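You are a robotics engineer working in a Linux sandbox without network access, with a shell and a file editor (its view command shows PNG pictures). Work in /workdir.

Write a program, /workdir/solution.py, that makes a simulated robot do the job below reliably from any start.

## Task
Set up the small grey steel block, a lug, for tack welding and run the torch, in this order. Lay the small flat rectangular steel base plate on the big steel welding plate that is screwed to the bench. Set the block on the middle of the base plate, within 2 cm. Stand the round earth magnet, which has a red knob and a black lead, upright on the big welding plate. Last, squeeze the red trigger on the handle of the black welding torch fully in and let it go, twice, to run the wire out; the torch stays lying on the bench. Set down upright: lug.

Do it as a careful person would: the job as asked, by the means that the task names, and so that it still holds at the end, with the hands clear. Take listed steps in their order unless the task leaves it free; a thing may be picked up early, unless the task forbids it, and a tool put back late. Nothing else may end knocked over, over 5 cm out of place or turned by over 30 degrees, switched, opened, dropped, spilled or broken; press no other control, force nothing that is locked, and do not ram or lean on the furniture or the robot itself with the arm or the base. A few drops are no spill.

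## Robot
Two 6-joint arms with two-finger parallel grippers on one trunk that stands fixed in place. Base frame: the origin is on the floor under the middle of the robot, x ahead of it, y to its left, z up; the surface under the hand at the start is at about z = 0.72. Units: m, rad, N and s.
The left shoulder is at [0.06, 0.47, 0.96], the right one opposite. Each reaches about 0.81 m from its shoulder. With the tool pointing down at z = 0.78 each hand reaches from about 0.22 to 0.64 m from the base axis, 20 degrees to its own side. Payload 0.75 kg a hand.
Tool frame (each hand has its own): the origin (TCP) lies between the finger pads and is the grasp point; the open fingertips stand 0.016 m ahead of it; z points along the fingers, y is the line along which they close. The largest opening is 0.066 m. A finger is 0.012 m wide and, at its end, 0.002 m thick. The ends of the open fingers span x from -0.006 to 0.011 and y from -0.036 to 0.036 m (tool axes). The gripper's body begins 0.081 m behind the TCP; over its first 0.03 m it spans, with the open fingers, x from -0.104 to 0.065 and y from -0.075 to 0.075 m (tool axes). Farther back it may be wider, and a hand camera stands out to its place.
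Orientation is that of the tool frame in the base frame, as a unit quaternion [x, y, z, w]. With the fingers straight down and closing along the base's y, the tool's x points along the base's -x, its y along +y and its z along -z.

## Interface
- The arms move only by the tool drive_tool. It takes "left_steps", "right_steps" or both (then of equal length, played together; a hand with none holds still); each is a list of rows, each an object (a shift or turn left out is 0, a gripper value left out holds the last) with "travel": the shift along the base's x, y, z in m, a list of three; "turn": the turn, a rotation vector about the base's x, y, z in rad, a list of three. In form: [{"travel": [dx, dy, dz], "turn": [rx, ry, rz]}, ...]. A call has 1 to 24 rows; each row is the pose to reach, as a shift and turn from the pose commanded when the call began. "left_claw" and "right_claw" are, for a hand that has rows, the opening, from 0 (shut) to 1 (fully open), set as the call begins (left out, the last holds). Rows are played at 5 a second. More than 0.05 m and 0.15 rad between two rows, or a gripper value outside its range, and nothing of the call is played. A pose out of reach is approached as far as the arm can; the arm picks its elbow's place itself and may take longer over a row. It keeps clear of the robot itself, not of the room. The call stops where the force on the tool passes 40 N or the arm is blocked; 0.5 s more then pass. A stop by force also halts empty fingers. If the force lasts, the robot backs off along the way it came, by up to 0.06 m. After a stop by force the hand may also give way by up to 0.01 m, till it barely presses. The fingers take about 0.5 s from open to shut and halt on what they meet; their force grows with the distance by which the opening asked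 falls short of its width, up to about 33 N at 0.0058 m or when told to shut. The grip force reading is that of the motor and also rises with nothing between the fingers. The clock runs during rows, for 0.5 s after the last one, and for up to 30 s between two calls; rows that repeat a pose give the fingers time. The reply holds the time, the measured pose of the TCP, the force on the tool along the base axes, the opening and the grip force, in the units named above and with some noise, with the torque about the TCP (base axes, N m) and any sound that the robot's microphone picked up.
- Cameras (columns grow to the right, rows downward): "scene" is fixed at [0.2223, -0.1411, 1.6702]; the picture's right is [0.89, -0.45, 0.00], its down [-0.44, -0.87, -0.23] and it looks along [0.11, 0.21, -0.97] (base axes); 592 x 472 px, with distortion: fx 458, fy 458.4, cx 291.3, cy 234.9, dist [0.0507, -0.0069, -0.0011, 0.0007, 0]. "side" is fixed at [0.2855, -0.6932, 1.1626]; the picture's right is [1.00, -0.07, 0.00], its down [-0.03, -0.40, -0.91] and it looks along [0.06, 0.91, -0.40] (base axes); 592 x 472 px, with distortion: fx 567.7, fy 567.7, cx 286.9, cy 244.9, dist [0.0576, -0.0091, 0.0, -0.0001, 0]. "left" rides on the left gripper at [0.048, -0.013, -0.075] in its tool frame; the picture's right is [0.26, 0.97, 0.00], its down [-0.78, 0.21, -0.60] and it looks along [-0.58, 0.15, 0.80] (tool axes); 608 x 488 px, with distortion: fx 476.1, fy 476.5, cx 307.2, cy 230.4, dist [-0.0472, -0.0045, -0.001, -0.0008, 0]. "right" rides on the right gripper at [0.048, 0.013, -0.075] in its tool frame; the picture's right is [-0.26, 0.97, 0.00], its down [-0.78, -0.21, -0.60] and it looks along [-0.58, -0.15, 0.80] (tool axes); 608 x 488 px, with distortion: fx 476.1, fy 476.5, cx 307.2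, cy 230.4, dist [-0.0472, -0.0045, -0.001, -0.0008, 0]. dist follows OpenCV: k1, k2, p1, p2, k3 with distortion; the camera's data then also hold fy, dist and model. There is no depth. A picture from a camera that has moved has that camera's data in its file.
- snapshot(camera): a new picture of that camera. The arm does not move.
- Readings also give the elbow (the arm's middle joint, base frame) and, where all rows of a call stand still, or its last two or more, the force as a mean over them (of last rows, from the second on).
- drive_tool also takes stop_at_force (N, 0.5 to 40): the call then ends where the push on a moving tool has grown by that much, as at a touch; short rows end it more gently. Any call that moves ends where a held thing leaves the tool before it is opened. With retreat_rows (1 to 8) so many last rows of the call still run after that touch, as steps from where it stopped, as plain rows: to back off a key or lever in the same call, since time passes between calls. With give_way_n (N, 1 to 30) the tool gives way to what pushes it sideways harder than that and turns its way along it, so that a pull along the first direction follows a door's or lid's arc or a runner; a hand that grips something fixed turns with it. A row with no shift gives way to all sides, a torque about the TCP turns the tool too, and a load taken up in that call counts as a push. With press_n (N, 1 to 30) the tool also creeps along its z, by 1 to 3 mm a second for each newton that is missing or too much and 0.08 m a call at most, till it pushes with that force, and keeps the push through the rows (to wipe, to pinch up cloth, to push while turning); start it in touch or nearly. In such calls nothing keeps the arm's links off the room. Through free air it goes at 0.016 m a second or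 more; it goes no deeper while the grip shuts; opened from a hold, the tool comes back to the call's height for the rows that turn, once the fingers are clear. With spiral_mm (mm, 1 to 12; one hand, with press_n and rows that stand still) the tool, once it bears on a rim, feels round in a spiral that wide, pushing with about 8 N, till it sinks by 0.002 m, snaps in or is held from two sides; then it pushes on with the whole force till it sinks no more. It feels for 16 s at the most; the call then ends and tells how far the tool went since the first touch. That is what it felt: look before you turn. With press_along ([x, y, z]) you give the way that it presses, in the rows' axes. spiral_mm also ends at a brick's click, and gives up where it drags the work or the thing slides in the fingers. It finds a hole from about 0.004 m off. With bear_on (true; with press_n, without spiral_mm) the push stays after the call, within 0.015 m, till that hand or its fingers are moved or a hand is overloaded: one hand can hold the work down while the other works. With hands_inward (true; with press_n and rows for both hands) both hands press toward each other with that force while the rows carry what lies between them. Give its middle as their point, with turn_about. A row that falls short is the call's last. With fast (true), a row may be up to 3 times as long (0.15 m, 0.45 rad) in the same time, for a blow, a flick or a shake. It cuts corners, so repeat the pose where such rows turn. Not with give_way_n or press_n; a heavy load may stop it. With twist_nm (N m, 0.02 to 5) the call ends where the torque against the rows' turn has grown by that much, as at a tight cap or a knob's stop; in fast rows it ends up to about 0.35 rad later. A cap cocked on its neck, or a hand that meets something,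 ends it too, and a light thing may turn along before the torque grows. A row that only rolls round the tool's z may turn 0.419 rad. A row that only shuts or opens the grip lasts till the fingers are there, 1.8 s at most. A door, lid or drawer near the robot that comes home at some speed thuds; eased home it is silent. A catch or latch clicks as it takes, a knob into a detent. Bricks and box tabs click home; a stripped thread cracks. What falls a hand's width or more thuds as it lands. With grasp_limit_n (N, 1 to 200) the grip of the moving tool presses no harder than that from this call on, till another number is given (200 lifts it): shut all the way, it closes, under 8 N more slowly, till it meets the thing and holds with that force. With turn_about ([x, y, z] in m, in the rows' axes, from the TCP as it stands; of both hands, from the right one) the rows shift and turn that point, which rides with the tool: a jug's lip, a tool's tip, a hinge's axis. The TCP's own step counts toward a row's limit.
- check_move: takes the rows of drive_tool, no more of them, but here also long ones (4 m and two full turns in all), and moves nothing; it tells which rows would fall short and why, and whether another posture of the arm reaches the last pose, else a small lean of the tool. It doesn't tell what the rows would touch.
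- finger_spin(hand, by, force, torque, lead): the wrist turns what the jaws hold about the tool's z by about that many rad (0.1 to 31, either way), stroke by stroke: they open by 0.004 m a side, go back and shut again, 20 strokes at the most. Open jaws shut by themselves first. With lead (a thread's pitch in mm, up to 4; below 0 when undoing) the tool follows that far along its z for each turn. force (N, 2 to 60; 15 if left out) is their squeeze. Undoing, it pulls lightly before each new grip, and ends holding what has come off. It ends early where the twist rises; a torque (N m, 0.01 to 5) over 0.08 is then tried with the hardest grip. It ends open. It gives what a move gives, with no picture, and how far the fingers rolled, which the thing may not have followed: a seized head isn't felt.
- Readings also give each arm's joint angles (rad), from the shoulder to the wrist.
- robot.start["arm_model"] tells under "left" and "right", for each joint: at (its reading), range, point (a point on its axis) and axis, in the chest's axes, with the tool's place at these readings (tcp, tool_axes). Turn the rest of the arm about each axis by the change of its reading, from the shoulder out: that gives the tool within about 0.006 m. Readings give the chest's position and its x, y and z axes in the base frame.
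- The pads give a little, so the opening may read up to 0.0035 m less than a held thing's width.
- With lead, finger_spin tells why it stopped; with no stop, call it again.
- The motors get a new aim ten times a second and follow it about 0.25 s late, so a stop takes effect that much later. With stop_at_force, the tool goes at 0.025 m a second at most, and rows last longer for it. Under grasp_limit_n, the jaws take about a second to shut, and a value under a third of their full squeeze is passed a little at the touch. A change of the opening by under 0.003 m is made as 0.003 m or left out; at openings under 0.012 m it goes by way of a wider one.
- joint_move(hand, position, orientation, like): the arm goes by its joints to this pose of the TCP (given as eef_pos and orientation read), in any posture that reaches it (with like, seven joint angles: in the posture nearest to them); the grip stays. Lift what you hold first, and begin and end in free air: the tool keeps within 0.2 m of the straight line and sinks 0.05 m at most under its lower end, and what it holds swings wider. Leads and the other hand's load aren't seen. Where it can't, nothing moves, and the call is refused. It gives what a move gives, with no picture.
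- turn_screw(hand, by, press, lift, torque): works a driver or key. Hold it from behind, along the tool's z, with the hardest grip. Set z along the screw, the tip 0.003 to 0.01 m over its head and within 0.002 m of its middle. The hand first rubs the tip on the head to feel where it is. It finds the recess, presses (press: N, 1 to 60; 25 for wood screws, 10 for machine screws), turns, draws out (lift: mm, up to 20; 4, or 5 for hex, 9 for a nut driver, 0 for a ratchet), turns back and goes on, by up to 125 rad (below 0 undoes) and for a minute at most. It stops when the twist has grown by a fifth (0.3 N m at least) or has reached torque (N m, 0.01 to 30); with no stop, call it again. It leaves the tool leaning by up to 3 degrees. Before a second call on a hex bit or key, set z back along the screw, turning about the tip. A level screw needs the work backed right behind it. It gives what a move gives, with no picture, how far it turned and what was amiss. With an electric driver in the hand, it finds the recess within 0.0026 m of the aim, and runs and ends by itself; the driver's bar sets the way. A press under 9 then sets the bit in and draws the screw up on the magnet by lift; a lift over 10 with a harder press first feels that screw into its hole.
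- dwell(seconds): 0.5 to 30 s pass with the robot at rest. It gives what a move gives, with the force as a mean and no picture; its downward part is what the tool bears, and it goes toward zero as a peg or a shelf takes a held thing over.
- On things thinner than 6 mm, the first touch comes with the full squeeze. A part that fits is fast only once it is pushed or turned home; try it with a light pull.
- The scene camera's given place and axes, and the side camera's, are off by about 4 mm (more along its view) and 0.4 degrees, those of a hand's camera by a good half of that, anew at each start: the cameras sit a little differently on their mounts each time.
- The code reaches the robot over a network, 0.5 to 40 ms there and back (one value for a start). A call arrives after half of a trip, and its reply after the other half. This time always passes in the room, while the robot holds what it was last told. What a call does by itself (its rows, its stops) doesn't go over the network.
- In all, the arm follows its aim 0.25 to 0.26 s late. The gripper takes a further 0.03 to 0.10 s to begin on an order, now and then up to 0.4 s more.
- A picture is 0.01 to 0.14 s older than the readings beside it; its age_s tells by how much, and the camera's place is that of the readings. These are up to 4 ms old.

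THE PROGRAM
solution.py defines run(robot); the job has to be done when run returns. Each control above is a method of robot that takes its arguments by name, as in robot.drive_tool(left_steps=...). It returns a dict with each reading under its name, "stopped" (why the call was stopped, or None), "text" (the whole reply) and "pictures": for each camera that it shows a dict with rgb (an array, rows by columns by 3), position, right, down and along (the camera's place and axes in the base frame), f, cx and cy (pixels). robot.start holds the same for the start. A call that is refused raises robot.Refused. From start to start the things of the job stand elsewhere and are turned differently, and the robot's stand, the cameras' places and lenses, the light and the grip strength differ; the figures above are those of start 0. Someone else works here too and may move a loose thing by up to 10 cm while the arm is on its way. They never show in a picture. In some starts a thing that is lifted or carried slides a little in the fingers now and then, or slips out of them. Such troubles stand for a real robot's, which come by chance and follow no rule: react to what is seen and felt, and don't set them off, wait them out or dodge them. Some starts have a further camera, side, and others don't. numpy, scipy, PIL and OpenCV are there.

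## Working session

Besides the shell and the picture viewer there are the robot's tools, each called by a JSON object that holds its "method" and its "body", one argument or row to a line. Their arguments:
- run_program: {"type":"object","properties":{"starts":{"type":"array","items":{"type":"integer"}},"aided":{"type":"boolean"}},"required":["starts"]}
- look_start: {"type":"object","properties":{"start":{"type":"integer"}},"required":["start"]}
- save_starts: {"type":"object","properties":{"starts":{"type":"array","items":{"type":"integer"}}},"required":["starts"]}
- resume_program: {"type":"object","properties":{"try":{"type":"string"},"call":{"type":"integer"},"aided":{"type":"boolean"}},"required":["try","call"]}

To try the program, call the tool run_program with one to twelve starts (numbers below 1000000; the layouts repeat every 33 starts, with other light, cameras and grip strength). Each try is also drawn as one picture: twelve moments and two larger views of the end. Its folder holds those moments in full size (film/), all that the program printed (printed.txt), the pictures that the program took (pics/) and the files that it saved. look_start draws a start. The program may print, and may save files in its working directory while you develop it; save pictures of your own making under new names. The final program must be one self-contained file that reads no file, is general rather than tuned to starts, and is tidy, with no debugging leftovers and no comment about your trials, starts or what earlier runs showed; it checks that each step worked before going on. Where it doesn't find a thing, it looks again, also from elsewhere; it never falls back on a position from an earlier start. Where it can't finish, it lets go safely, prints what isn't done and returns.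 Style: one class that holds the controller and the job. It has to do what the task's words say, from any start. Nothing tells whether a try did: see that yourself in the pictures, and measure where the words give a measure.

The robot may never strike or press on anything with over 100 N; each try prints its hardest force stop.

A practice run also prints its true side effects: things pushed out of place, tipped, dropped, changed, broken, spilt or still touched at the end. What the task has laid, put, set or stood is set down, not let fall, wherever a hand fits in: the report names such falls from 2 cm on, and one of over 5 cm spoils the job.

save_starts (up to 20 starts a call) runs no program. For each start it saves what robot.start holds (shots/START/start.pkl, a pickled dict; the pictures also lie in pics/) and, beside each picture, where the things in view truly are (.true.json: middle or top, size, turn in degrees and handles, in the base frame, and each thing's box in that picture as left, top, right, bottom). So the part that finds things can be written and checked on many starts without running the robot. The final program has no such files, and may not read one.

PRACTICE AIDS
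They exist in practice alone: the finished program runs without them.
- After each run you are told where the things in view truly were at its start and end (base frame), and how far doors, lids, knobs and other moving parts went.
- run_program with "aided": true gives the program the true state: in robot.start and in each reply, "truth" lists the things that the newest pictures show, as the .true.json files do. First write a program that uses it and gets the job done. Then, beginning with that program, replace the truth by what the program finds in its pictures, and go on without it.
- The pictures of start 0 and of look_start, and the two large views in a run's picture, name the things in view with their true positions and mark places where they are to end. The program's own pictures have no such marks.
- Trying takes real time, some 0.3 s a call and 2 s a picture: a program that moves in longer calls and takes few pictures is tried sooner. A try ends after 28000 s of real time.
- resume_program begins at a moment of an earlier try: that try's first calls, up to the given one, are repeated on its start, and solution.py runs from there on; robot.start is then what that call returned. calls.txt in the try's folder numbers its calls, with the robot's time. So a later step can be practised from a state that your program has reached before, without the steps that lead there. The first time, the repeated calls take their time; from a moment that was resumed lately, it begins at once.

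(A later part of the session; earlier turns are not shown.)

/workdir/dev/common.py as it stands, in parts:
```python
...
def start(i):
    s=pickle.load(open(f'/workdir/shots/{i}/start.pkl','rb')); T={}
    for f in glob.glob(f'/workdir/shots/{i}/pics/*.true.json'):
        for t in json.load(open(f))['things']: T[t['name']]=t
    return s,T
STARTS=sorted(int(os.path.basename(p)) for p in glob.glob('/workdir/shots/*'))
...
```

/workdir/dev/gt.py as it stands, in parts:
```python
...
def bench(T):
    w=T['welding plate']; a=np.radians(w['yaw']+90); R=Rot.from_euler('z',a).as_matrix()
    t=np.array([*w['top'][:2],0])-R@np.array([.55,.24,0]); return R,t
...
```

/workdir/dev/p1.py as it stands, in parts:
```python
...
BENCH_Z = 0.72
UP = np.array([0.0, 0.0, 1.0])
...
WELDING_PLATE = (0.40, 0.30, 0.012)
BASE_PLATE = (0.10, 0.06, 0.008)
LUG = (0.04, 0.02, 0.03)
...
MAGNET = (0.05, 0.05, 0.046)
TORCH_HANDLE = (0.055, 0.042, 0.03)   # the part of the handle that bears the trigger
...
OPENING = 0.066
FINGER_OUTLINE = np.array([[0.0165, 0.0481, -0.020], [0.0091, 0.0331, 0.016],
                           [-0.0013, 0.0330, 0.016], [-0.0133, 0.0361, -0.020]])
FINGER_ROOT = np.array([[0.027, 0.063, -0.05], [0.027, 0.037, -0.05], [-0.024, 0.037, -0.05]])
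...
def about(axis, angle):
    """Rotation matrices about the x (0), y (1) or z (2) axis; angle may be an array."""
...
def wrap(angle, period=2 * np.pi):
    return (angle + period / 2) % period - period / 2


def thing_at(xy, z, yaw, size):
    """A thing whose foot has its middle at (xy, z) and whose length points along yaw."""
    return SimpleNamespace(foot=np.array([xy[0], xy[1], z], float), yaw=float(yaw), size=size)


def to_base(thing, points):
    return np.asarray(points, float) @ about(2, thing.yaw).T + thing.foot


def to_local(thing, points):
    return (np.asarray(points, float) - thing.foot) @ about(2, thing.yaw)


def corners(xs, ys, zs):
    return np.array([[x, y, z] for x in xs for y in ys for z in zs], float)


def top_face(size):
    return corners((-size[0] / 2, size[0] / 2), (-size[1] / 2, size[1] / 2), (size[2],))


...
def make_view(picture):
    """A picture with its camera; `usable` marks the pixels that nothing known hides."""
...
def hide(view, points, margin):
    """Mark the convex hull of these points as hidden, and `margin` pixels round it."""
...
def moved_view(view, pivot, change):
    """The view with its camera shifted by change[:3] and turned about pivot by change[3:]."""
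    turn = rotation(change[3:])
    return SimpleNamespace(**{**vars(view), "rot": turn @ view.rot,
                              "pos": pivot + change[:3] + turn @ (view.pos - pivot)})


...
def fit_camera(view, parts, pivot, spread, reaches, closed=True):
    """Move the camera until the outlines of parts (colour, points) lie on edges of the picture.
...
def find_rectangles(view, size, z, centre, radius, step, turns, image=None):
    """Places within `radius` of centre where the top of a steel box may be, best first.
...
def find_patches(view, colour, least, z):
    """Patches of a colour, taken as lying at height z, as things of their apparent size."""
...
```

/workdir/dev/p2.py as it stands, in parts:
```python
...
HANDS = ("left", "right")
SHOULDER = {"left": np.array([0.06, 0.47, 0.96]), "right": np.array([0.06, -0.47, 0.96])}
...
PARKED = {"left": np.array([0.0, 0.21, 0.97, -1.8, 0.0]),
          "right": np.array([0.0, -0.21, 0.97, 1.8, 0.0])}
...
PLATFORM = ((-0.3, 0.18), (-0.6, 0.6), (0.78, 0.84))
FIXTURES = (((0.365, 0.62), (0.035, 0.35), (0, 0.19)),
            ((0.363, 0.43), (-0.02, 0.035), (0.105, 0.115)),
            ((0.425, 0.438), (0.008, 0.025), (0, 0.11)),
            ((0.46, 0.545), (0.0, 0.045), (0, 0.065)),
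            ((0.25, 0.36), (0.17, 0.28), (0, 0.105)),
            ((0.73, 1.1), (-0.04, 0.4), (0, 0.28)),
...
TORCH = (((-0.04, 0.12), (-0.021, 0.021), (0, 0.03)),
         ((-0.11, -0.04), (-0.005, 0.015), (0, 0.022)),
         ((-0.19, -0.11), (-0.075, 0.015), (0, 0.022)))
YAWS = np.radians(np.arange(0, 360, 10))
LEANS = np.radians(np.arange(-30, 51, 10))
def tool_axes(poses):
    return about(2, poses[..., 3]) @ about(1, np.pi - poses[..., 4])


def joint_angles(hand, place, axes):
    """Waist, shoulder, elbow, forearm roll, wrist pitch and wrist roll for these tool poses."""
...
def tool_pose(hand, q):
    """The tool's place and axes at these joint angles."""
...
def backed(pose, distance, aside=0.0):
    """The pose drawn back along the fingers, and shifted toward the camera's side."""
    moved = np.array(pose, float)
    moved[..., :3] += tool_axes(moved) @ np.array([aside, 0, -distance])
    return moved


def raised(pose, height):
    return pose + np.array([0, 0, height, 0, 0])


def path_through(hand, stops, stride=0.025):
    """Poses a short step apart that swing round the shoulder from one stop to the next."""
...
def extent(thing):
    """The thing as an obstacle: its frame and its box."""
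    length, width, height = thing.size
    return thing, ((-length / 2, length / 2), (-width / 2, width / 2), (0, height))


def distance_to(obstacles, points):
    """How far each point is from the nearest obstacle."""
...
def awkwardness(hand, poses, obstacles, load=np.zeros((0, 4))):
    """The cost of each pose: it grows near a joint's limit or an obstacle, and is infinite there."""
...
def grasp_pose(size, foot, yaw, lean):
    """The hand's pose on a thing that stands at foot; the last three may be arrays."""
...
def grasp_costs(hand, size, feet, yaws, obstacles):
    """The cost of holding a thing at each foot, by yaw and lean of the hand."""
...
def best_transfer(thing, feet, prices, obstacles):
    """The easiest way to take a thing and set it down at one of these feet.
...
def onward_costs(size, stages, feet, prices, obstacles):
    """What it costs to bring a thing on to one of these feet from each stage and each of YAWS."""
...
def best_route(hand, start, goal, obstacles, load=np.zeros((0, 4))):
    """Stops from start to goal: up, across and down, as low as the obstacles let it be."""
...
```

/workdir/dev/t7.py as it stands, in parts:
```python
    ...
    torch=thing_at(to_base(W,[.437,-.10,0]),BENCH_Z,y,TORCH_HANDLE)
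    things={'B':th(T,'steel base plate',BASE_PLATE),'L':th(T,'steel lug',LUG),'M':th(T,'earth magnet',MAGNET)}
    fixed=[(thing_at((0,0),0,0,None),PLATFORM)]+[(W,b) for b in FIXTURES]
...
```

```bash
cd /workdir/dev; cat > t9.py <<'E'
from common import *
exec(open('p1.py').read()+open('p2.py').read())
np.set_printoptions(suppress=True,precision=2,linewidth=200)
LOG=pickle.load(open('../runs/003_start0/log.pkl','rb'))
s,T=start(0)
def pose(r,h): return np.array(r[h+'_eef_pos']),Rotation.from_quat(r[h+'_orientation']).as_matrix()
p,R=pose(s,'left'); v0=make_view(s['pictures']['left']); mp,mR=R.T@(v0.pos-p),R.T@v0.rot
print(mp*1000, s['pictures']['left']['right'])
fing=[('dark',FINGER_OUTLINE*[1,k,1]) for k in (1,-1)]
for e in LOG:
    if e['cam']!='left': continue
    v=make_view(e['r']['pictures']['left']); v.pos,v.rot=mp,mR
    ch,sh=fit_camera(v,fing,mp,np.array([.003]*3+[.005]*3),(16,8,4,2.5),False)
    print(ch*1000,round(sh,2))
for i in STARTS[:14]:
    s,T=start(i)
    for h in HANDS:
        p,R=pose(s,h); v=make_view(s['pictures'][h]); v.pos,v.rot=R.T@(v.pos-p),R.T@v.rot
        ch,sh=fit_camera(v,fing,v.pos,np.array([.003]*3+[.005]*3),(16,8,4,2.5),False)
        print(i,h,v.pos*1000,ch*1000,round(sh,2))
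E
python t9.py
```

```text
[ 46.96 -12.38 -75.58] [-0.25  0.97  0.01]
[ 2.42  1.86 -3.64 -1.21  0.91 -0.24] 0.93
[ 2.44  1.88 -3.64 -1.29  0.67  0.04] 0.91
[ 2.43  1.88 -3.64 -1.15  0.77 -0.08] 0.99
[ 2.44  1.89 -3.64 -1.05  0.59 -0.03] 0.99
[ 2.43  1.89 -3.64 -1.12  0.71 -0.12] 0.99
[ 2.44  1.89 -3.63 -1.11  0.58 -0.08] 0.99
[ 2.43  1.88 -3.61 -1.08  0.6  -0.11] 0.99
[ 2.41  1.86 -3.72 -0.96  1.31 -0.35] 1.0
[ 2.19  2.14 -2.83 -1.75  0.85  0.86] 0.71
[ 2.41  1.77 -3.61 -1.34  0.81 -1.17] 0.99
[ 2.42  1.76 -3.61 -1.37  0.7  -1.16] 1.0
[ 2.41  1.85 -3.56 -1.32  0.95 -0.38] 1.0
[ 2.42  1.88 -3.55 -1.2   0.77 -0.12] 1.0
[ 2.42  1.9  -3.62 -0.98  1.01 -0.13] 0.98
0 left [ 46.96 -12.38 -75.58] [ 2.41  1.86 -3.64 -1.13  0.87 -0.34] 0.92
0 right [ 47.65  11.45 -75.13] [ 0.57  3.9  -1.53 -0.45 -1.26 -0.05] 0.96
1 left [ 47.13 -12.84 -74.91] [-0.8  -1.07 -0.44  1.37 -1.02 -0.23] 0.39
1 right [ 47.87  12.6  -74.82] [ 0.26  1.79 -1.61 -1.52 -2.15  1.92] 0.92
2 left [ 47.   -13.05 -75.31] [ 0.98 -1.04 -0.26  2.16 -2.54 -3.95] 0.97
2 right [ 48.78  12.59 -75.11] [ 0.01 -2.74 -2.72 -4.33  1.1   5.15] 0.94
3 left [ 46.95 -12.9  -75.67] [ 1.95  0.7  -0.96  1.62  1.64 -5.8 ] 0.95
3 right [ 47.83  11.89 -75.36] [-1.15  0.13 -1.39  0.4  -0.17  3.24] 0.97
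4 left [ 46.75 -12.   -75.52] [ 1.17  0.21  0.43  0.76  0.85 -0.87] 0.49
4 right [ 47.58  11.94 -75.24] [ 0.55  0.32 -0.83 -0.92  0.91  0.06] 0.96
5 left [ 46.58 -12.14 -75.3 ] [ 0.93 -1.06  0.53  2.19 -0.78 -2.84] 0.93
5 right [ 47.9   12.1  -74.97] [-1.12  3.25 -2.82 -5.78 -2.7   4.45] 0.85
6 left [ 48.06 -13.15 -75.4 ] [-0.17  2.23 -1.86 -1.35  0.24 -3.18] 0.95
6 right [ 47.37  13.54 -75.12] [-2.74 -1.63  3.63 -0.96 -1.12 -1.45] 0.86
7 left [ 47.43 -13.54 -75.56] [ 1.65  0.69  1.28  3.06 -0.63 -5.09] 0.98
7 right [ 48.22  12.84 -75.14] [-0.47 -0.52  0.17 -0.33  0.59  3.25] 0.98
8 left [ 47.43 -13.34 -75.55] [-0.77 -1.85 -2.63  4.65 -3.7  -4.23] 0.98
8 right [ 48.3   12.6  -75.12] [ 1.75  0.97 -0.72 -3.19  0.54  1.89] 0.76
9 left [ 47.28 -12.09 -75.32] [ 2.7   0.08 -2.97 -0.1   1.21 -3.04] 0.96
9 right [ 47.3   12.3  -75.12] [ 0.02  0.53  1.2  -0.61  1.17  1.16] 0.43
10 left [ 47.68 -13.34 -75.3 ] [-1.04  0.45 -0.4   1.71 -2.71 -1.14] 0.9
10 right [ 48.43  12.74 -75.24] [-1.44  1.21 -1.28 -3.08 -2.58  4.07] 0.94
11 left [ 46.78 -12.84 -75.66] [ 1.08  1.6   2.32 -0.25  0.63 -3.06] 0.98
11 right [ 48.5   12.29 -75.21] [ 0.6  -0.5  -1.02  0.74 -1.61  0.85] 0.88
12 left [ 47.82 -13.14 -75.21] [-2.36 -0.03  2.87  3.17  0.39 -5.7 ] 1.0
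12 right [ 48.08  12.95 -75.04] [-1.49 -0.25 -2.72  2.52  0.12 -1.47] 0.98
13 left [ 47.75 -13.2  -75.23] [ 2.33 -0.07 -1.08  0.29  1.05 -0.18] 0.98
13 right [ 48.33  13.04 -75.35] [ 0.16 -1.16  1.9  -0.15 -1.11  1.08] 0.88
```

```bash
cd /workdir/dev; cat > p3.py <<'E'


# ---------------------------------------------------------------- the job

FRICTION = np.array([0.002, 0.016, 0.008, 0.001, 0.003, 0.0025])   # lag of each joint, rad
NAMES = {BASE_PLATE: "base plate", LUG: "lug", MAGNET: "earth magnet", TORCH_HANDLE: "torch"}
GRIP_WIDTHS = {BASE_PLATE: (0.0555, 0.0615), MAGNET: (0.027, 0.034)}


class Setback(Exception):
    """A move or a grasp went wrong; the job lets go, looks again and tries anew."""


class Job:
    """Drives the arms, watches the bench and works through the steps."""

    def __init__(self, robot):
        self.robot, self.reading = robot, robot.start
        self.arms = {}
        for hand in HANDS:
            place, axes = self.read_pose(hand)
            view = make_view(robot.start["pictures"][hand])
            mount = (axes.T @ (view.pos - place), axes.T @ view.rot)
            self.arms[hand] = SimpleNamespace(
                joints=joint_angles(hand, place, axes), side=np.zeros(6), tilt=np.eye(3), rise=0.0,
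                given_mount=mount, mount=mount, mount_share=0.6, parked=False, holding=False)
        self.plate = None
        self.things = {}
        self.squeezes = 0

    # ---- moving

    def read_pose(self, hand):
        return (np.array(self.reading[f"{hand}_eef_pos"]),
                Rotation.from_quat(self.reading[f"{hand}_orientation"]).as_matrix())

    def true_pose(self, hand):
        """The reading, less the errors of height and tilt that the hand's camera has shown."""
        place, axes = self.read_pose(hand)
        return place + self.arms[hand].rise * UP, self.arms[hand].tilt @ axes

    def pose(self, hand):
        place, axes = self.true_pose(hand)
        yaw = np.arctan2(-axes[0, 1], axes[1, 1])
        return np.r_[place, yaw, np.arctan2(axes[:2, 2] @ [np.cos(yaw), np.sin(yaw)], -axes[2, 2])]

    def width(self, hand):
        return self.reading[f"{hand}_width"]

    def drive(self, hand, stops, touching=False, stride=0.025):
        """Go through these stops, leading each joint by its friction.

        In free air the next move starts from the reading, so errors do not add up;
        in touch it starts from the aim, so that the push stays.
        """
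        arm = self.arms[hand]
        arm.parked = False
        path = path_through(hand, stops, stride)
        for part in np.array_split(path, (len(path) + 22) // 23):
            origin, origin_axes = tool_pose(hand, arm.joints + arm.side * FRICTION)
            rows = []
            for q in joint_angles(hand, part[:, :3] - arm.rise * UP, arm.tilt.T @ tool_axes(part)):
                arm.side = np.clip(arm.side + (q - arm.joints) / 0.002, -1, 1)
                arm.joints = q
                place, axes = tool_pose(hand, q + arm.side * FRICTION)
                turn = Rotation.from_matrix(axes @ origin_axes.T).as_rotvec()
                rows.append({"travel": (place - origin).tolist(), "turn": turn.tolist()})
            self.reading = self.robot.drive_tool(**{f"{hand}_steps": rows + rows[-1:]})
            if self.reading["stopped"] or not touching:
                arm.joints = joint_angles(hand, *self.read_pose(hand))
            if self.reading["stopped"]:
                raise Setback(f"the {hand} arm stopped: {self.reading['stopped']}")

    def move(self, hand, goal, within=None, stride=0.025):
        """Go straight to a pose in free air, and correct until it is met within a distance."""
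        for _ in range(4):
            self.drive(hand, [self.pose(hand), goal], stride=stride)
            if within is None or np.linalg.norm(self.pose(hand)[:3] - goal[:3]) < within:
                break

    def travel(self, hand, goal):
        """Take the empty hand to a pose, over whatever is in the way."""
        obstacles = self.obstacles()
        self.drive(hand, best_route(hand, self.pose(hand), goal, obstacles)[1])

    def set_fingers(self, hand, opening):
        """Open (1) or shut (0) the fingers, and give them time; returns their width."""
        self.reading = self.robot.drive_tool(**{f"{hand}_steps": [{"travel": [0, 0, 0]}] * 3,
                                                f"{hand}_claw": opening})
        return self.width(hand)

    def touch_down(self, hand, goal, beyond):
        """Lower the hand to goal, and on by at most `beyond` until something bears it."""
        aim = raised(goal, 0.003)
        self.drive(hand, [self.pose(hand), aim], touching=True, stride=0.008)
        while aim[2] > goal[2] - beyond:
            before = self.pose(hand)[2]
            self.drive(hand, [aim, raised(aim, -0.005)], touching=True)
            aim = raised(aim, -0.005)
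            if before - self.pose(hand)[2] < 0.002:
                self.drive(hand, [aim, raised(aim, 0.002)], touching=True)
                return
        raise Setback("nothing was there to bear the hand")

    def withdraw(self, hand, distance=0.06):
        """Open the fingers and draw them back."""
        arm = self.arms[hand]
        if self.width(hand) < OPENING - 0.002:
            self.set_fingers(hand, 1.0)
        arm.holding = False
        self.move(hand, backed(self.pose(hand), distance), stride=0.015)

    def park(self):
        """Fold the arms over the platform, where they hide nothing of the bench."""
        for hand, arm in self.arms.items():
            if not arm.parked:
                arm.tilt, arm.rise = np.eye(3), 0.0
                self.travel(hand, PARKED[hand])
                arm.parked = True

    def obstacles(self, without=()):
        boxes = [(thing_at((0, 0), 0, 0, None), PLATFORM)]
        if self.plate is not None:
            boxes += [(self.plate, box) for box in FIXTURES]
        for kind, thing in self.things.items():
            if kind not in without:
                boxes += [(thing, box) for box in TORCH] if kind == TORCH_HANDLE else [extent(thing)]
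        return boxes

    # ---- looking

    def look(self, camera):
        """A new view; a hand's camera is placed by where it sees its own fingertips."""
        view = make_view(self.robot.snapshot(camera=camera)["pictures"][camera])
        if camera not in HANDS:
            return view
        arm, shut = self.arms[camera], (OPENING - self.width(camera)) / 2
        if shut < 0.0005:
            view.pos, view.rot = arm.given_mount
            fingers = [("dark", FINGER_OUTLINE * [1, side, 1]) for side in (-1, 1)]
            change, share = fit_camera(view, fingers, view.pos, np.repeat([0.003, 0.004], 3),
                                       (16, 8, 4, 2.5), closed=False)
            if share > arm.mount_share:
                fitted = moved_view(view, view.pos, change)
                arm.mount, arm.mount_share = (fitted.pos, fitted.rot), share
        view.pos, view.rot = arm.mount
        for side in (-1, 1):
            hide(view, (np.vstack([FINGER_OUTLINE, FINGER_ROOT]) - [0, shut, 0]) * [1, side, 1], 5)
        place, axes = self.true_pose(camera)
        view.pos, view.rot = place + axes @ view.pos, axes @ view.rot
        return view

    def sight(self, hand, thing, radius):
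        """Find a thing again with the hand's camera, and learn how far off the hand's reading is."""
        arm, view = self.arms[hand], self.look(hand)
        seen = closer_look(view, thing, self.true_pose(hand)[0], radius)
        if seen is None:
            raise Setback("the thing is not where it was")
        thing, turn, rise = seen
        arm.tilt, arm.rise = turn @ arm.tilt, arm.rise + rise
        return thing

    # ---- handling

    def approach(self, hand, thing, turn, lean, shift=np.zeros(3)):
        """Bring the open fingers just over a thing, by sight; returns it and the pose on it."""
        def grasp():
            return grasp_pose(thing.size, to_base(thing, shift), thing.yaw + turn, lean)

        self.travel(hand, backed(grasp(), 0.085, 0.015))
        thing = self.sight(hand, thing, 0.04)
        clear = {BASE_PLATE: 0.016, MAGNET: 0.035}.get(thing.size, 0.03)
        self.move(hand, backed(grasp(), clear + 0.012))
        for _ in range(4):
            thing = self.sight(hand, thing, 0.0)
            self.move(hand, backed(grasp(), clear), 0.003, stride=0.008)
            miss = (self.pose(hand) - grasp())[:3] @ tool_axes(grasp())
            if abs(miss[1]) < (0.0008 if thing.size == BASE_PLATE else 0.002):
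                break
        return thing, grasp()

    def pick(self, hand, thing, turn, lean):
        """Take hold of a thing; returns it as the hand's camera saw it."""
        thing, grasp = self.approach(hand, thing, turn, lean)
        if thing.size == BASE_PLATE:
            self.drive(hand, [self.pose(hand), raised(grasp, -0.003)], touching=True, stride=0.006)
        else:
            self.move(hand, grasp, 0.003, stride=0.008)
        across = thing.size[1] if abs(np.cos(turn)) > 0.7 else thing.size[0]
        least, most = GRIP_WIDTHS.get(thing.size, (across - 0.0045, across + 0.002))
        if not least < self.set_fingers(hand, 0.0) < most:
            raise Setback(f"the fingers shut to {self.width(hand)} m")
        self.arms[hand].holding = True
        return thing

    def transfer(self, kind, plan):
        """Take a thing, carry it low and set it down as planned."""
        hand, goal = plan.hand, plan.goal
        thing = self.pick(hand, self.things[kind], plan.turn, plan.lean)
        held, start = self.width(hand), self.pose(hand)
        place = grasp_pose(thing.size, goal.foot, goal.yaw + plan.turn, plan.lean)
        underside = to_base(thing, top_face(thing.size) * [1, 1, 0])
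        load = np.c_[(underside - start[:3]) @ tool_axes(start), np.zeros(4)]
        obstacles = self.obstacles((kind, BASE_PLATE) if kind == LUG else (kind,))
        stops = best_route(hand, start, place, obstacles, load)[1]
        self.drive(hand, stops[:2], stride=0.01)
        self.move(hand, stops[1], 0.006)
        self.drive(hand, [self.pose(hand), stops[2]], stride=0.018)
        self.move(hand, raised(place, 0.022), 0.004)
        if self.width(hand) < held - 0.005:
            raise Setback("it has slipped from the fingers")
        self.touch_down(hand, place, 0.035)
        self.withdraw(hand)
        self.things[kind] = goal

    def drag(self, kind):
        raise NotImplementedError

    # ---- the steps

    def goals(self, kind):
        """The feet at which a thing may be set down, and how unwelcome each is."""
        if kind == LUG:
            return to_base(self.things[BASE_PLATE], [[0, 0, BASE_PLATE[2]]]), np.zeros(1)
        if kind == BASE_PLATE:
            spots = corners(np.linspace(-0.11, 0.04, 6), np.linspace(-0.07, 0.05, 5), (0.012,))
            return to_base(self.plate, spots), 4 * np.abs(spots[:, 0] + 0.08) + 3 * spots[:, 1]
        spots = corners(np.linspace(0.03, 0.12, 4), np.linspace(-0.1, 0.08, 7), (0.012,))
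        feet = to_base(self.plate, spots)
        free = np.linalg.norm(feet - self.things[BASE_PLATE].foot, axis=1) > 0.11
        return feet[free], 4 * (0.12 - spots[free, 0])

    def in_place(self, kind):
        foot = self.things[kind].foot
        if kind == LUG:
            return np.linalg.norm((foot - self.things[BASE_PLATE].foot)[:2]) < 0.014
        return bool(np.all(np.abs(to_local(self.plate, foot)[:2] + [0.01, 0.01]) < [0.15, 0.11]))

    def bring(self, kind):
        """Move a thing to its place, or to a stage on the bench from which it can get there."""
        thing = self.things[kind]
        obstacles = self.obstacles((kind, BASE_PLATE) if kind == LUG else (kind,))
        feet, prices = self.goals(kind)
        prices = np.tile(prices[:, None], len(YAWS))
        plan = best_transfer(thing, feet, prices, obstacles)
        if plan.cost > 3:
            stages = corners(np.arange(0.28, 0.62, 0.03), np.arange(-0.2, 0.25, 0.03), (BENCH_Z,))
            room = distance_to(self.obstacles((kind,)) + [extent(self.plate)], stages)
            stages = stages[room > thing.size[0] / 2 + 0.02]
            detour = 1.5 + 2 * np.linalg.norm(stages - thing.foot, axis=1)[:, None]
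            onward = onward_costs(thing.size, stages, feet, prices, obstacles) + detour
            plan = min(plan, best_transfer(thing, stages, onward, obstacles), key=lambda p: p.cost)
        if np.isfinite(plan.cost):
            self.transfer(kind, plan)
        else:
            self.drag(kind)

    def run_wire(self):
        """Squeeze the trigger against the handle until that has been done twice."""
        torch, obstacles = self.things[TORCH_HANDLE], self.obstacles((TORCH_HANDLE,))
        shifts = corners((0, -0.015, 0.015), (0, -0.007), (0,))
        costs = np.array([grasp_costs(hand, TORCH_HANDLE, to_base(torch, shifts),
                                      torch.yaw + YAWS[::18], obstacles) for hand in HANDS])
        costs += 30 * np.abs(shifts).sum(1)[:, None, None]
        hand, shift, turn, lean = np.unravel_index(costs.argmin(), costs.shape)
        hand = HANDS[hand]
        grasp = self.approach(hand, torch, turn * np.pi, LEANS[lean], shifts[shift])[1]
        self.move(hand, grasp, 0.002, stride=0.008)
        while self.squeezes < 2:
            if not 0.031 < self.set_fingers(hand, 0.0) < 0.0395:
                raise Setback(f"the trigger did not go in; the fingers shut to {self.width(hand)} m")
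            self.squeezes += 1
            self.set_fingers(hand, 1.0)
        self.withdraw(hand)

    def work(self):
        for _ in range(10):
            try:
                self.park()
                self.survey()
                undone = [kind for kind in (BASE_PLATE, LUG, MAGNET) if not self.in_place(kind)]
                if undone:
                    self.bring(undone[0])
                elif self.squeezes < 2:
                    self.run_wire()
                else:
                    print("The job is done.")
                    return
            except Setback as setback:
                print(f"Trying again: {setback}.")
                for hand, arm in self.arms.items():
                    if not arm.parked:
                        self.withdraw(hand)


def run(robot):
    Job(robot).work()
E
cat > p1b.py <<'E'


def closer_look(view, thing, pivot, radius):
    """The thing as a hand's camera shows it, with that camera's tilt and rise; None if not there."""
    size = thing.size
    if radius and size in (MAGNET, TORCH_HANDLE):
        middle = np.array([0, 0, 0.036] if size == MAGNET else [0, -0.016, 0.02])
        found = [(patch.size[0] * patch.size[1],
                  thing_at(patch.foot - about(2, thing.yaw) @ middle, thing.foot[2], thing.yaw, size))
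                 for patch in find_patches(view, "red", 0.5, thing.foot[2] + middle[2])]
        found = sorted([f for f in found if np.linalg.norm(f[1].foot - thing.foot) < 1.5 * radius],
                       key=lambda item: -item[0])
    elif radius:
        found = find_rectangles(view, size, thing.foot[2], thing.foot, radius, 0.001,
                                thing.yaw + np.radians(np.arange(-12, 13, 4)))
    else:
        found = [(1, thing)]
    if not found:
        return None
    spread = [0.01, 0.01, 0.005, 0.035, 0.035, 0.001 if size == MAGNET else 0.1]
    thing, turn, rise, share = fit_thing(view, found[0][1], pivot, spread, (20, 10, 5, 3))
    return (thing, turn, rise) if share > 0.4 else None
E
cat > dbg0.py <<'E'


import pickle, time, traceback
np.set_printoptions(suppress=True, precision=1, linewidth=200)
LOG=[]
TN={BASE_PLATE:'steel base plate',LUG:'steel lug',MAGNET:'earth magnet',TORCH_HANDLE:'torch trigger'}
def fmt(t): return f'({t.foot[0]*1000:.1f},{t.foot[1]*1000:.1f},{t.foot[2]*1000:.0f}) {np.degrees(t.yaw):.1f}'
def fp(p): return f'({p[0]*1000:.1f},{p[1]*1000:.1f},{p[2]*1000:.1f}) {np.degrees(p[3]):.1f} {np.degrees(p[4]):.1f}'
def pack(view): return SimpleNamespace(**{**vars(view),'rgb':view.rgb.astype(np.uint8),'usable':view.usable.copy()})
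class Spy:
    def __init__(s,robot): s.r=robot; s.start=robot.start; s.Refused=robot.Refused; s.T={}; s.n=0; s.up(robot.start)
    def up(s,r):
        t=r.get('truth')
        if t:
            for x in (t['things'] if isinstance(t,dict) else t): s.T[x['name']]=x
        return r
    def __getattr__(s,k):
        def f(**kw):
            s.n+=1
            return s.up(getattr(s.r,k)(**kw))
        return f
_fit=fit_thing
def fit_thing(view,thing,pivot,spread,reaches,*a,**k):
    r=_fit(view,thing,pivot,spread,reaches,*a,**k); LAST['fit']=r
    return r
LAST={}
class Dbg(Job):
    def truth(self,kind):
        t=self.robot.T[TN[kind]]; c=np.array(t['centre'])
        if kind==TORCH_HANDLE:
            y=np.arctan2(t['axis'][1],t['axis'][0])-np.pi/2
            return thing_at(c+about(2,y)@[0,.016,0],BENCH_Z,y,kind)
        return thing_at(c,t['foot_top_z'][0],np.radians(t['yaw']),kind)
    def drive(self,hand,stops,**k):
        try: super().drive(hand,stops,**k)
        finally:
            e=self.pose(hand)-stops[-1]
            print(f"  #{self.robot.n} t{self.reading['clock']} {hand[0]} to {fp(stops[-1])} err {e[:3]*1000} {np.degrees(wrap(e[3:]))} F{np.round(self.reading[hand+'_contact_force'])} w{self.width(hand)*1000:.1f}",'touch' if k.get('touching') else '')
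    def set_fingers(self,hand,o,*a,**k):
        w=super().set_fingers(hand,o,*a,**k); print(f"  #{self.robot.n} fingers {o} w {w*1000:.1f} grip {self.reading[hand+'_grip_force']} at {fp(self.pose(hand))}",self.reading['stopped']); return w
    def look(self,camera):
        v=super().look(camera)
        LOG.append(dict(n=self.robot.n,cam=camera,view=pack(v),T=dict(self.robot.T),things=dict(self.things),plate=self.plate,pose=self.true_pose(camera) if camera in HANDS else None))
        return v
    def sight(self,hand,thing,radius):
        LAST['fit']=None
        try: return super().sight(hand,thing,radius)
        finally:
            LOG[-1].update(thing=thing,radius=radius); r=LAST['fit']; a=self.arms[hand]
            print(f"  #{self.robot.n} sight {fmt(thing)} ->",r and f"{fmt(r[0])} share {r[3]:.2f}",f"tilt {np.degrees(Rotation.from_matrix(a.tilt).as_rotvec())} rise {a.rise*1000:.1f} mount {a.mount_share:.2f}")
    def transfer(self,kind,plan):
        print(f"PLAN {TN[kind]} {plan.hand} cost {plan.cost:.1f} turn {np.degrees(plan.turn):.0f} lean {np.degrees(plan.lean):.0f} goal {fmt(plan.goal)}")
        super().transfer(kind,plan)
    def survey(self):
        self.look('scene')
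        T=self.robot.T; y=np.radians(T['welding plate']['yaw'])
        self.plate=thing_at(np.array(T['welding plate']['top'])+about(2,y)@[.01,.01,0],BENCH_Z,y,WELDING_PLATE)
        for k in TN:
            self.things[k]=self.truth(k); print('SURVEY',TN[k],fmt(self.things[k]),'tilt',T[TN[k]].get('tilt'))
    def drag(self,kind):
        t=self.things[kind]; hand='left' if t.foot[1]>-.03 else 'right'
        b=np.arctan2(*(t.foot-SHOULDER[hand])[1::-1]); obs=self.obstacles((kind,))
        ps=grasp_pose(BASE_PLATE,t.foot+[0,0,.008],YAWS[:,None],LEANS); c=awkwardness(hand,ps,obs)+2*LEANS**2
        i,j=np.unravel_index(c.argmin(),c.shape); p=ps[i,j]; print('DRAG',hand,fp(p),c.min())
        self.travel(hand,raised(p,.04)); self.look(hand); self.set_fingers(hand,.35); self.move(hand,raised(p,.02),.003)
        self.touch_down(hand,p,.03); q=raised(self.pose(hand),-.018); self.drive(hand,[self.pose(hand),q],touching=True)
        self.drive(hand,[q,q+[.07,0,0,0,0]],touching=True,stride=.008); self.look(hand)
        self.move(hand,raised(self.pose(hand),.04)); self.withdraw(hand,.02)
def run(robot):
    t0=time.time()
    try: Dbg(Spy(robot)).work()
    except Exception: traceback.print_exc(); print(traceback.format_exc())
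    pickle.dump(LOG,open('log.pkl','wb')); print('real',round(time.time()-t0))
E
cat p1.py p1b.py p2.py p3.py dbg0.py > ../solution.py; python -c "import ast;ast.parse(open('../solution.py').read())"
```

```text
(no output)
```

{"method": "run_program", "body": {
  "starts": [1],
  "aided": true
}}

```text
start 1: the program ran to its end; ended at 166 s after 96 calls; force stops 0; side effects: none; picture: runs/005_start1/film.png
truly, at the start (base frame, m): steel base plate middle [0.323, 0.056, 0.724], turned -20.0 degrees; welding plate top [0.55, 0.24, 0.732], turned -90.0 degrees; steel lug middle [0.285, 0.276, 0.735], turned 7.0 degrees; steel base plate top top [0.323, 0.056, 0.728], turned -20.0 degrees; earth magnet middle [0.548, -0.007, 0.743], turned -150.0 degrees; torch trigger middle [0.444, -0.206, 0.735], slid to -0.0 (shut 0.0, open 0.005); welding torch middle [0.435, -0.186, 0.735], turned -90.0 degrees; drive wheel middle [0.65, -0.165, 0.85], turned to 0.0 degrees (shut 0.0, open 360.0); bench grinder start button middle [0.572, -0.249, 0.765], slid to -0.0 (shut 0.0, open 0.005); earth lead middle [0.548, -0.366, 0.728]; quench pot middle [0.785, -0.075, 0.773], turned -90.0 degrees; pliers middle [0.552, 0.477, 0.728], turned 5.0 degrees
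truly, at the end (base frame, m): steel base plate middle [0.494, 0.311, 0.736], turned -24.0 degrees; welding plate top [0.55, 0.24, 0.732], turned -90.0 degrees; steel lug middle [0.498, 0.316, 0.755], turned 6.0 degrees; steel base plate top top [0.494, 0.311, 0.74], turned -24.0 degrees; earth magnet middle [0.487, 0.107, 0.755], turned -165.0 degrees; torch trigger middle [0.442, -0.206, 0.735], slid to -0.0 (shut 0.0, open 0.005)
truly, parts that move: torch trigger slides from 0 (shut) to 5 (open) mm: -0 at the start, -0 to 5 on the way, -0 at the end; drive wheel turns from 0 (shut) to 360 (open) degrees: 0 at the start, 0 to 0 on the way, 0 at the end; bench grinder start button slides from 0 (shut) to 5 (open) mm: -0 at the start, -0 to -0 on the way, -0 at the end; bench grinder stop button slides from 0 (shut) to 5 (open) mm: -0 at the start, -0 to -0 on the way, -0 at the end; bench scale tare button slides from 0 (shut) to 2 (open) mm: -0 at the start, -0 to -0 on the way, -0 at the end; welder power switch turns from 0 (shut) to 90 (open) degrees: 90 at the start, 90 to 90 on the way, 90 at the end; current dial turns from -60 (shut) to 60 (open) degrees: 0 at the start, 0 to 0 on the way, 0 at the end
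-0.5  2.5] [-0.3  0.3] F[-5.  3.  3.] w31.3 touch
  #72 t121.2 l to (489.9,110.8,773.2) 280.0 40.0 err [ 0.6 -0.2  2.4] [-0.3  0.3] F[-5.  3.  3.] w31.3 touch
  #73 t122.2 l to (489.9,110.8,768.2) 280.0 40.0 err [ 0.5 -0.5  3.4] [-0.2  0.3] F[-5.  3.  4.] w31.3 touch
  #74 t123.1 l to (489.9,110.8,763.2) 280.0 40.0 err [-0.3 -1.2  5. ] [-0.1  0.5] F[-10.   6.   8.] w31.3 touch
  #75 t124.0 l to (489.9,110.8,758.2) 280.0 40.0 err [ 0.9 -2.5  9.8] [0.1 0.9] F[-12.   8.  11.] w31.3 touch
  #76 t125.0 l to (489.9,110.8,760.2) 280.0 40.0 err [ 1.1 -2.5  8.3] [-0.2  0.6] F[-2. -1. -3.] w31.3 touch
  #77 fingers 1.0 w 66.0 grip 0.1 at (491.2,109.3,768.4) -80.4 40.2 None
  #78 t128.1 l to (484.7,147.4,814.3) -80.4 40.2 err [-0.4  0.2  1.4] [-0.1  0.2] F[12. -7. -9.] w66.0 
  #80 t135.8 l to (0.0,210.0,970.0) -103.1 0.0 err [ 0.1 -0.2  5.2] [-0.1  0. ] F[ -1. -12.  -1.] w66.0 
SURVEY steel base plate (494.0,311.0,732) -24.0 tilt 0
SURVEY steel lug (498.0,316.0,740) 6.0 tilt 0
SURVEY earth magnet (487.0,107.0,732) -165.0 tilt 0
SURVEY torch trigger (460.0,-206.0,720) -90.0 tilt None
  #83 t144.8 r to (460.0,-228.8,829.9) -90.0 -20.0 err [-1.7  0.6 -2.3] [-0.3  1.5] F[-9. -5.  3.] w66.0 
  #84 sight (460.0,-206.0,720) -90.0 -> (461.0,-206.4,720) -96.3 share 0.73 tilt [-0.4  0.5  0. ] rise -3.7 mount 1.00
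  #85 t146.2 r to (458.6,-228.5,784.4) -96.3 -20.0 err [-0.9 -1.5 -1.1] [ 0.1 -0.1] F[3. 2. 6.] w66.0 
  #86 sight (461.0,-206.4,720) -96.3 -> (463.8,-209.3,720) -96.5 share 0.71 tilt [-1.   1.1 -0. ] rise -3.8 mount 1.00
  #87 t147.5 r to (461.8,-227.3,773.1) -96.5 -20.0 err [-0.7  0.2  0.6] [-0.3  0.2] F[-14.  -7.   6.] w66.0 
  #88 t149.1 r to (463.0,-217.1,744.9) -96.5 -20.0 err [-1.1  0.4  0.3] [ 0.1 -0.4] F[-12.  -7.   8.] w66.0 
  #89 fingers 0.0 w 37.2 grip 25.0 at (463.0,-215.9,745.6) -96.6 -20.3 None
  #90 fingers 1.0 w 66.0 grip 0.2 at (462.5,-215.2,744.8) -96.6 -20.2 None
  #91 fingers 0.0 w 37.2 grip 25.2 at (463.5,-214.5,744.8) -96.6 -20.4 None
  #92 fingers 1.0 w 66.0 grip 0.0 at (463.6,-214.3,744.8) -96.8 -20.3 None
  #93 t156.7 r to (461.1,-235.0,801.0) -96.8 -20.3 err [-0.1 -0.1 -4.3] [-0.2  0.3] F[ 15.   7. -10.] w66.0 
  #95 t166.0 r to (0.0,-210.0,970.0) 103.1 0.0 err [1.1 2.8 4.4] [ 0.2 -0.2] F[-2. 15.  1.] w66.0 
SURVEY steel base plate (494.0,311.0,732) -24.0 tilt 0
SURVEY steel lug (498.0,316.0,740) 6.0 tilt 0
SURVEY earth magnet (487.0,107.0,732) -165.0 tilt 0
SURVEY torch trigger (458.0,-206.0,720) -90.0 tilt None
The job is done.
real 209
```

```bash
cd /workdir; cat runs/005_start1/printed.txt | head -100; ls runs/005_start1/pics | tr '\n' ' '
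```

```text
  #1 t5.3 l to (0.0,210.0,970.0) -103.1 0.0 err [0.7 1.4 5.3] [0.2 0.3] F[ -2. -12.   1.] w66.0 
  #3 t11.7 r to (0.0,-210.0,970.0) 103.1 0.0 err [-0.5  3.4  5.2] [0.2 0.4] F[-3. 15.  1.] w66.0 
SURVEY steel base plate (323.0,56.0,720) -20.0 tilt 0
SURVEY steel lug (285.0,276.0,720) 7.0 tilt 0
SURVEY earth magnet (548.0,-7.0,720) -150.0 tilt 0
SURVEY torch trigger (460.0,-206.0,720) -90.0 tilt None
PLAN steel base plate left cost -0.2 turn 0 lean 0 goal (490.0,310.0,732) 340.0
  #5 t17.2 l to (312.7,59.8,821.0) -20.0 0.0 err [ -3.5   5.  -10.3] [-0.3 -0.9] F[-1.  2.  4.] w66.0 
  #6 sight (323.0,56.0,720) -20.0 -> (318.8,42.5,720) -15.4 share 0.91 tilt [ 1.2 -0.3 -0. ] rise -1.1 mount 0.60
  #7 t18.9 l to (322.7,41.5,764.0) -15.4 0.0 err [ 0.2 -1.8  0.3] [-0.   0.5] F[-8. 14.  4.] w66.0 
  #8 sight (318.8,42.5,720) -15.4 -> (316.9,43.0,720) -14.7 share 0.30 tilt [ 1.2 -0.3 -0. ] rise -1.1 mount 0.60
Trying again: the thing is not where it was.
  #9 t20.9 l to (322.4,39.8,824.3) -15.4 0.5 err [ 0.6 -0.7 -4.3] [ 0.  -0.7] F[ 1.  2. -8.] w66.0 
  #10 t26.2 l to (0.0,210.0,970.0) -103.1 0.0 err [ 4.8 -2.8 12.6] [0.2 0.7] F[ -1. -13.   1.] w66.0 
SURVEY steel base plate (311.0,133.0,720) -17.0 tilt 0
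SURVEY steel lug (285.0,276.0,720) 7.0 tilt 0
SURVEY earth magnet (548.0,-7.0,720) -150.0 tilt 0
SURVEY torch trigger (460.0,-206.0,720) -90.0 tilt None
PLAN steel base plate left cost -0.2 turn 0 lean 0 goal (490.0,310.0,732) 340.0
  #12 t31.1 l to (300.5,136.2,821.0) -17.0 0.0 err [-5.5  3.2 -5.3] [ 0.1 -0.3] F[ 0. -2.  5.] w66.0 
  #13 sight (311.0,133.0,720) -17.0 -> (304.6,120.5,720) -12.7 share 1.00 tilt [ 1.5  1.2 -0. ] rise -0.7 mount 0.60
  #14 t32.9 l to (308.5,119.6,764.0) -12.7 0.0 err [-0.4 -0.6 -0.1] [-0.1  0.2] F[-6. 10.  5.] w66.0 
  #15 sight (304.6,120.5,720) -12.7 -> (301.8,122.0,720) -12.8 share 1.00 tilt [2.6 1.7 0. ] rise -1.7 mount 0.60
  #16 t34.2 l to (305.7,121.1,752.0) -12.8 0.0 err [-0.5  1.7 -0.3] [ 0. -0.] F[ 2. -3.  5.] w66.0 
  #17 sight (301.8,122.0,720) -12.8 -> (302.0,122.1,720) -12.8 share 1.00 tilt [2.7 1.5 0. ] rise -1.8 mount 0.60
  #18 t35.4 l to (305.9,121.2,752.0) -12.8 0.0 err [ 0.9 -1.8  0.4] [0.  0.2] F[-9. 10.  3.] w66.0 
  #19 sight (302.0,122.1,720) -12.8 -> (301.7,122.3,720) -12.8 share 1.00 tilt [2.7 1.8 0. ] rise -2.2 mount 0.60
  #20 t36.6 l to (305.6,121.4,752.0) -12.8 0.0 err [-2.   2.2 -2.8] [-0.1 -0.5] F[  9. -13.  -7.] w66.0 
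  #21 t37.5 l to (305.6,121.4,752.0) -12.8 0.0 err [ 2.1 -1.3  0.2] [-0.1  0.4] F[-2.  2. -9.] w66.0 
  #22 sight (301.7,122.3,720) -12.8 -> (302.0,122.2,720) -12.8 share 1.00 tilt [2.5 1.7 0. ] rise -2.3 mount 0.60
  #23 t38.7 l to (305.9,121.3,752.0) -12.8 0.0 err [ 1.  -1.2  1. ] [0.2 0.2] F[ 6. -7. -8.] w66.0 
  #24 t40.2 l to (305.9,121.3,733.0) -12.8 0.0 err [ 0.5 -1.7  3.2] [-0.3  0.5] F[-2. -0.  5.] w66.0 touch
  #25 fingers 0.0 w 59.8 grip 25.2 at (306.1,120.6,735.9) -13.1 0.0 None
  #26 t43.3 l to (306.1,120.6,765.9) -13.1 0.0 err [-2.3  1.7 -4.7] [-0.1 -0.7] F[  6.  -8. -14.] w59.8 
  #27 t44.2 l to (306.1,120.6,765.9) -13.1 0.0 err [-0.9  0.3 -1.4] [-0.1 -0.3] F[  6.  -9. -13.] w59.8 
  #28 t48.2 l to (493.8,308.6,778.0) 340.0 0.0 err [-0.7 -2.7  2.2] [ 0.2 -0. ] F[-16.   5.   0.] w59.8 
  #29 t49.1 l to (493.8,308.6,770.0) 340.0 0.0 err [-2.1  1.4 -0.2] [ 0.1 -0.3] F[2. 0. 2.] w59.8 
  #30 t50.5 l to (493.8,308.6,751.0) 340.0 0.0 err [-0.1 -0.1  1.3] [-0.2  0.3] F[-14.   6.   4.] w59.8 touch
  #31 t51.4 l to (493.8,308.6,746.0) 340.0 0.0 err [ 1.8 -1.   6. ] [-0.2  0.6] F[-12.   6.   9.] w59.8 touch
  #32 t52.4 l to (493.8,308.6,748.0) 340.0 0.0 err [ 2.1 -1.6  4.3] [-0.2  0.6] F[-8.  2. -5.] w59.8 touch
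  #33 fingers 1.0 w 66.0 grip 0.1 at (496.7,306.8,753.2) -20.3 0.7 None
  #34 t55.2 l to (496.0,307.1,813.2) -20.3 0.7 err [ 2.8 -1.9  0.5] [-0.5  0.1] F[ 0.  0. -8.] w66.0 
  #36 t63.1 l to (0.0,210.0,970.0) -103.1 0.0 err [2.1 0.7 4.9] [-0.1  0.7] F[ -2. -13.   2.] w66.0 
SURVEY steel base plate (494.0,311.0,732) -24.0 tilt 0
SURVEY steel lug (285.0,276.0,720) 7.0 tilt 0
SURVEY earth magnet (548.0,-7.0,720) -150.0 tilt 0
SURVEY torch trigger (460.0,-206.0,720) -90.0 tilt None
PLAN steel lug left cost 0.1 turn 0 lean -10 goal (494.0,311.0,740) 10.0
  #38 t68.6 l to (289.9,276.6,830.5) 7.0 -10.0 err [-4.1 -0.6 -2.1] [-0.3 -0.1] F[-10.   7.   3.] w66.0 
  #39 sight (285.0,276.0,720) 7.0 -> (283.6,264.9,720) 11.4 share 0.85 tilt [-0.2  0.3  0. ] rise 6.4 mount 0.60
  #40 t70.2 l to (295.6,267.4,785.6) 11.4 -10.0 err [-0.1  1.7 -0.3] [0.  0.2] F[-8.  7.  5.] w66.0 
  #41 sight (283.6,264.9,720) 11.4 -> (280.8,266.3,720) 11.7 share 0.83 tilt [-0.5  0.9  0. ] rise 4.8 mount 0.60
  #42 t71.5 l to (290.8,268.4,773.8) 11.7 -10.0 err [-1.5 -0.1  0.3] [ 0.1 -0.4] F[ 4. -2.  5.] w66.0 
  #43 t73.1 l to (285.7,267.3,744.2) 11.7 -10.0 err [-0.6  1.2  0.9] [-0.1 -0. ] F[ 4. -1.  5.] w66.0 
  #44 fingers 0.0 w 19.5 grip 24.9 at (284.2,268.1,744.1) 11.6 -9.8 None
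  #45 t76.3 l to (284.2,268.1,774.1) 11.6 -9.8 err [-0.7  0.6 -3.3] [-0.1 -0.1] F[  5.  -4. -12.] w19.5 
  #46 t77.2 l to (284.2,268.1,774.1) 11.6 -9.8 err [ 0.1 -0.6  1.3] [0.  0.2] F[  5.  -3. -11.] w19.5 
  #47 t80.8 l to (498.9,311.9,794.2) 10.0 -10.0 err [-0.5 -3.1 -6.4] [ 0.1 -0.5] F[-18.   5.   2.] w19.5 
  #48 t81.7 l to (498.9,311.9,786.2) 10.0 -10.0 err [-0.3  0.  -0.1] [-0.1 -0.2] F[ 8. -4. -1.] w19.5 
  #49 t83.1 l to (498.9,311.9,767.2) 10.0 -10.0 err [-0.9  0.4 -0.4] [-0.   0.2] F[ 3. -2.  4.] w19.5 touch
  #50 t84.0 l to (498.9,311.9,762.2) 10.0 -10.0 err [-0.6  0.6  1.5] [-0.   0.2] F[ 3. -1.  7.] w19.5 touch
  #51 t85.0 l to (498.9,311.9,757.2) 10.0 -10.0 err [-0.1  0.5  6.2] [-0.1  0.3] F[-2.  1. 12.] w19.5 touch
  #52 t85.9 l to (498.9,311.9,759.2) 10.0 -10.0 err [-0.4  0.7  4.8] [0.1 0.3] F[12. -3. -2.] w19.5 touch
  #53 fingers 1.0 w 66.0 grip 0.0 at (498.7,312.7,764.2) 10.1 -9.8 None
  #54 t89.2 l to (508.8,314.5,823.3) 10.1 -9.8 err [ 0.5 -0.5 -2.8] [0.2 0. ] F[-1. -1. -8.] w66.0 
  #56 t97.3 l to (0.0,210.0,970.0) -103.1 0.0 err [3.  0.1 4.1] [-0.1  0.4] F[ -1. -10.  -1.] w66.0 
SURVEY steel base plate (494.0,311.0,732) -24.0 tilt 0
SURVEY steel lug (498.0,316.0,740) 6.0 tilt 0
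SURVEY earth magnet (548.0,-7.0,720) -150.0 tilt 0
SURVEY torch trigger (460.0,-206.0,720) -90.0 tilt None
PLAN earth magnet left cost 2.4 turn 90 lean 40 goal (490.0,110.0,732) 190.0
  #59 t106.1 l to (514.5,51.0,818.6) -60.0 40.0 err [ 0.1  2.  -4.8] [-0.2 -0.3] F[-15.  10.   4.] w66.0 
  #60 sight (548.0,-7.0,720) -150.0 -> (562.0,-15.5,720) -150.0 share 0.56 tilt [0.5 0.7 0. ] rise -2.0 mount 0.70
  #61 t107.6 l to (546.5,11.4,799.2) -60.0 40.0 err [-2.4  1.  -3.5] [0.4 0. ] F[-17.  15.   4.] w66.0 
  #62 sight (562.0,-15.5,720) -150.0 -> (551.7,-10.7,720) -150.0 share 0.70 tilt [-0.3  1.5 -0. ] rise -7.6 mount 0.70
  #63 t108.7 l to (540.1,9.4,790.0) -60.0 40.0 err [-1.1 -1.8 -1.6] [-0.2 -0.1] F[ 15. -10.  -5.] w66.0 
  #64 t110.5 l to (551.3,-10.0,763.2) -60.0 40.0 err [ 0.9 -0.3  0.3] [-0.1 -0.2] F[-19.  17.   6.] w66.0 
  #65 fingers 0.0 w 31.3 grip 25.5 at (552.2,-10.7,763.3) -59.9 39.7 None
  #66 t113.7 l to (552.2,-10.7,793.3) -59.9 39.7 err [ -4.4   3.2 -21.3] [-0.  -1.7] F[ 19. -16. -14.] w31.3 
  #67 t114.7 l to (552.2,-10.7,793.3) -59.9 39.7 err [ 0.4 -1.1 -0.5] [-0.2  0.1] F[ -2.  -1. -12.] w31.3 
  #68 t117.0 l to (489.9,110.8,805.2) 280.0 40.0 err [ 2.2 -3.  14.1] [0.1 1.5] F[ 17. -11. -12.] w31.3 
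  #69 t118.0 l to (489.9,110.8,797.2) 280.0 40.0 err [ 0.1 -0.6  7.4] [0.2 0.5] F[ 4. -2.  3.] w31.3 
  #70 t118.9 l to (489.9,110.8,797.2) 280.0 40.0 err [ 0.1 -0.2  0.6] [0.  0.2] F[-13.   7.   2.] w31.3 
  #71 t120.2 l to (489.9,110.8,778.2) 280.0 40.0 err [ 0.8 -0.5  2.5] [-0.3  0.3] F[-5.  3.  3.] w31.3 touch
  #72 t121.2 l to (489.9,110.8,773.2) 280.0 40.0 err [ 0.6 -0.2  2.4] [-0.3  0.3] F[-5.  3.  3.] w31.3 touch
  #73 t122.2 l to (489.9,110.8,768.2) 280.0 40.0 err [ 0.5 -0.5  3.4] [-0.2  0.3] F[-5.  3.  4.] w31.3 touch
  #74 t123.1 l to (489.9,110.8,763.2) 280.0 40.0 err [-0.3 -1.2  5. ] [-0.1  0.5] F[-10.   6.   8.] w31.3 touch
  #75 t124.0 l to (489.9,110.8,758.2) 280.0 40.0 err [ 0.9 -2.5  9.8] [0.1 0.9] F[-12.   8.  11.] w31.3 touch
  #76 t125.0 l to (489.9,110.8,760.2) 280.0 40.0 err [ 1.1 -2.5  8.3] [-0.2  0.6] F[-2. -1. -3.] w31.3 touch
  #77 fingers 1.0 w 66.0 grip 0.1 at (491.2,109.3,768.4) -80.4 40.2 None
  #78 t128.1 l to (484.7,147.4,814.3) -80.4 40.2 err [-0.4  0.2  1.4] [-0.1  0.2] F[12. -7. -9.] w66.0 
  #80 t135.8 l to (0.0,210.0,970.0) -103.1 0.0 err [ 0.1 -0.2  5.2] [-0.1  0. ] F[ -1. -12.  -1.] w66.0 
SURVEY steel base plate (494.0,311.0,732) -24.0 tilt 0
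SURVEY steel lug (498.0,316.0,740) 6.0 tilt 0
SURVEY earth magnet (487.0,107.0,732) -165.0 tilt 0
SURVEY torch trigger (460.0,-206.0,720) -90.0 tilt None
  #83 t144.8 r to (460.0,-228.8,829.9) -90.0 -20.0 err [-1.7  0.6 -2.3] [-0.3  1.5] F[-9. -5.  3.] w66.0 
  #84 sight (460.0,-206.0,720) -90.0 -> (461.0,-206.4,720) -96.3 share 0.73 tilt [-0.4  0.5  0. ] rise -3.7 mount 1.00
  #85 t146.2 r to (458.6,-228.5,784.4) -96.3 -20.0 err [-0.9 -1.5 -1.1] [ 0.1 -0.1] F[3. 2. 6.] w66.0 
  #86 sight (461.0,-206.4,720) -96.3 -> (463.8,-209.3,720) -96.5 share 0.71 tilt [-1.   1.1 -0. ] rise -3.8 mount 1.00
000_left.json 000_left.png 000_right.json 000_right.png 000_scene.json 000_scene.png 000_side.json 000_side.png 006_scene.json 006_scene.png 009_left.json 009_left.png 011_left.json 011_left.png 015_scene.json 015_scene.png 017_left.json 017_left.png 020_left.json 020_left.png 022_left.json 022_left.png 024_left.json 024_left.png 027_left.json 027_left.png 046_scene.json 046_scene.png 049_left.json 049_left.png 051_left.json 051_left.png 071_scene.json 071_scene.png 075_left.json 075_left.png 077_left.json 077_left.png 100_scene.json 100_scene.png 104_right.json 104_right.png 106_right.json 106_right.png 118_scene.json 118_scene.png 
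```

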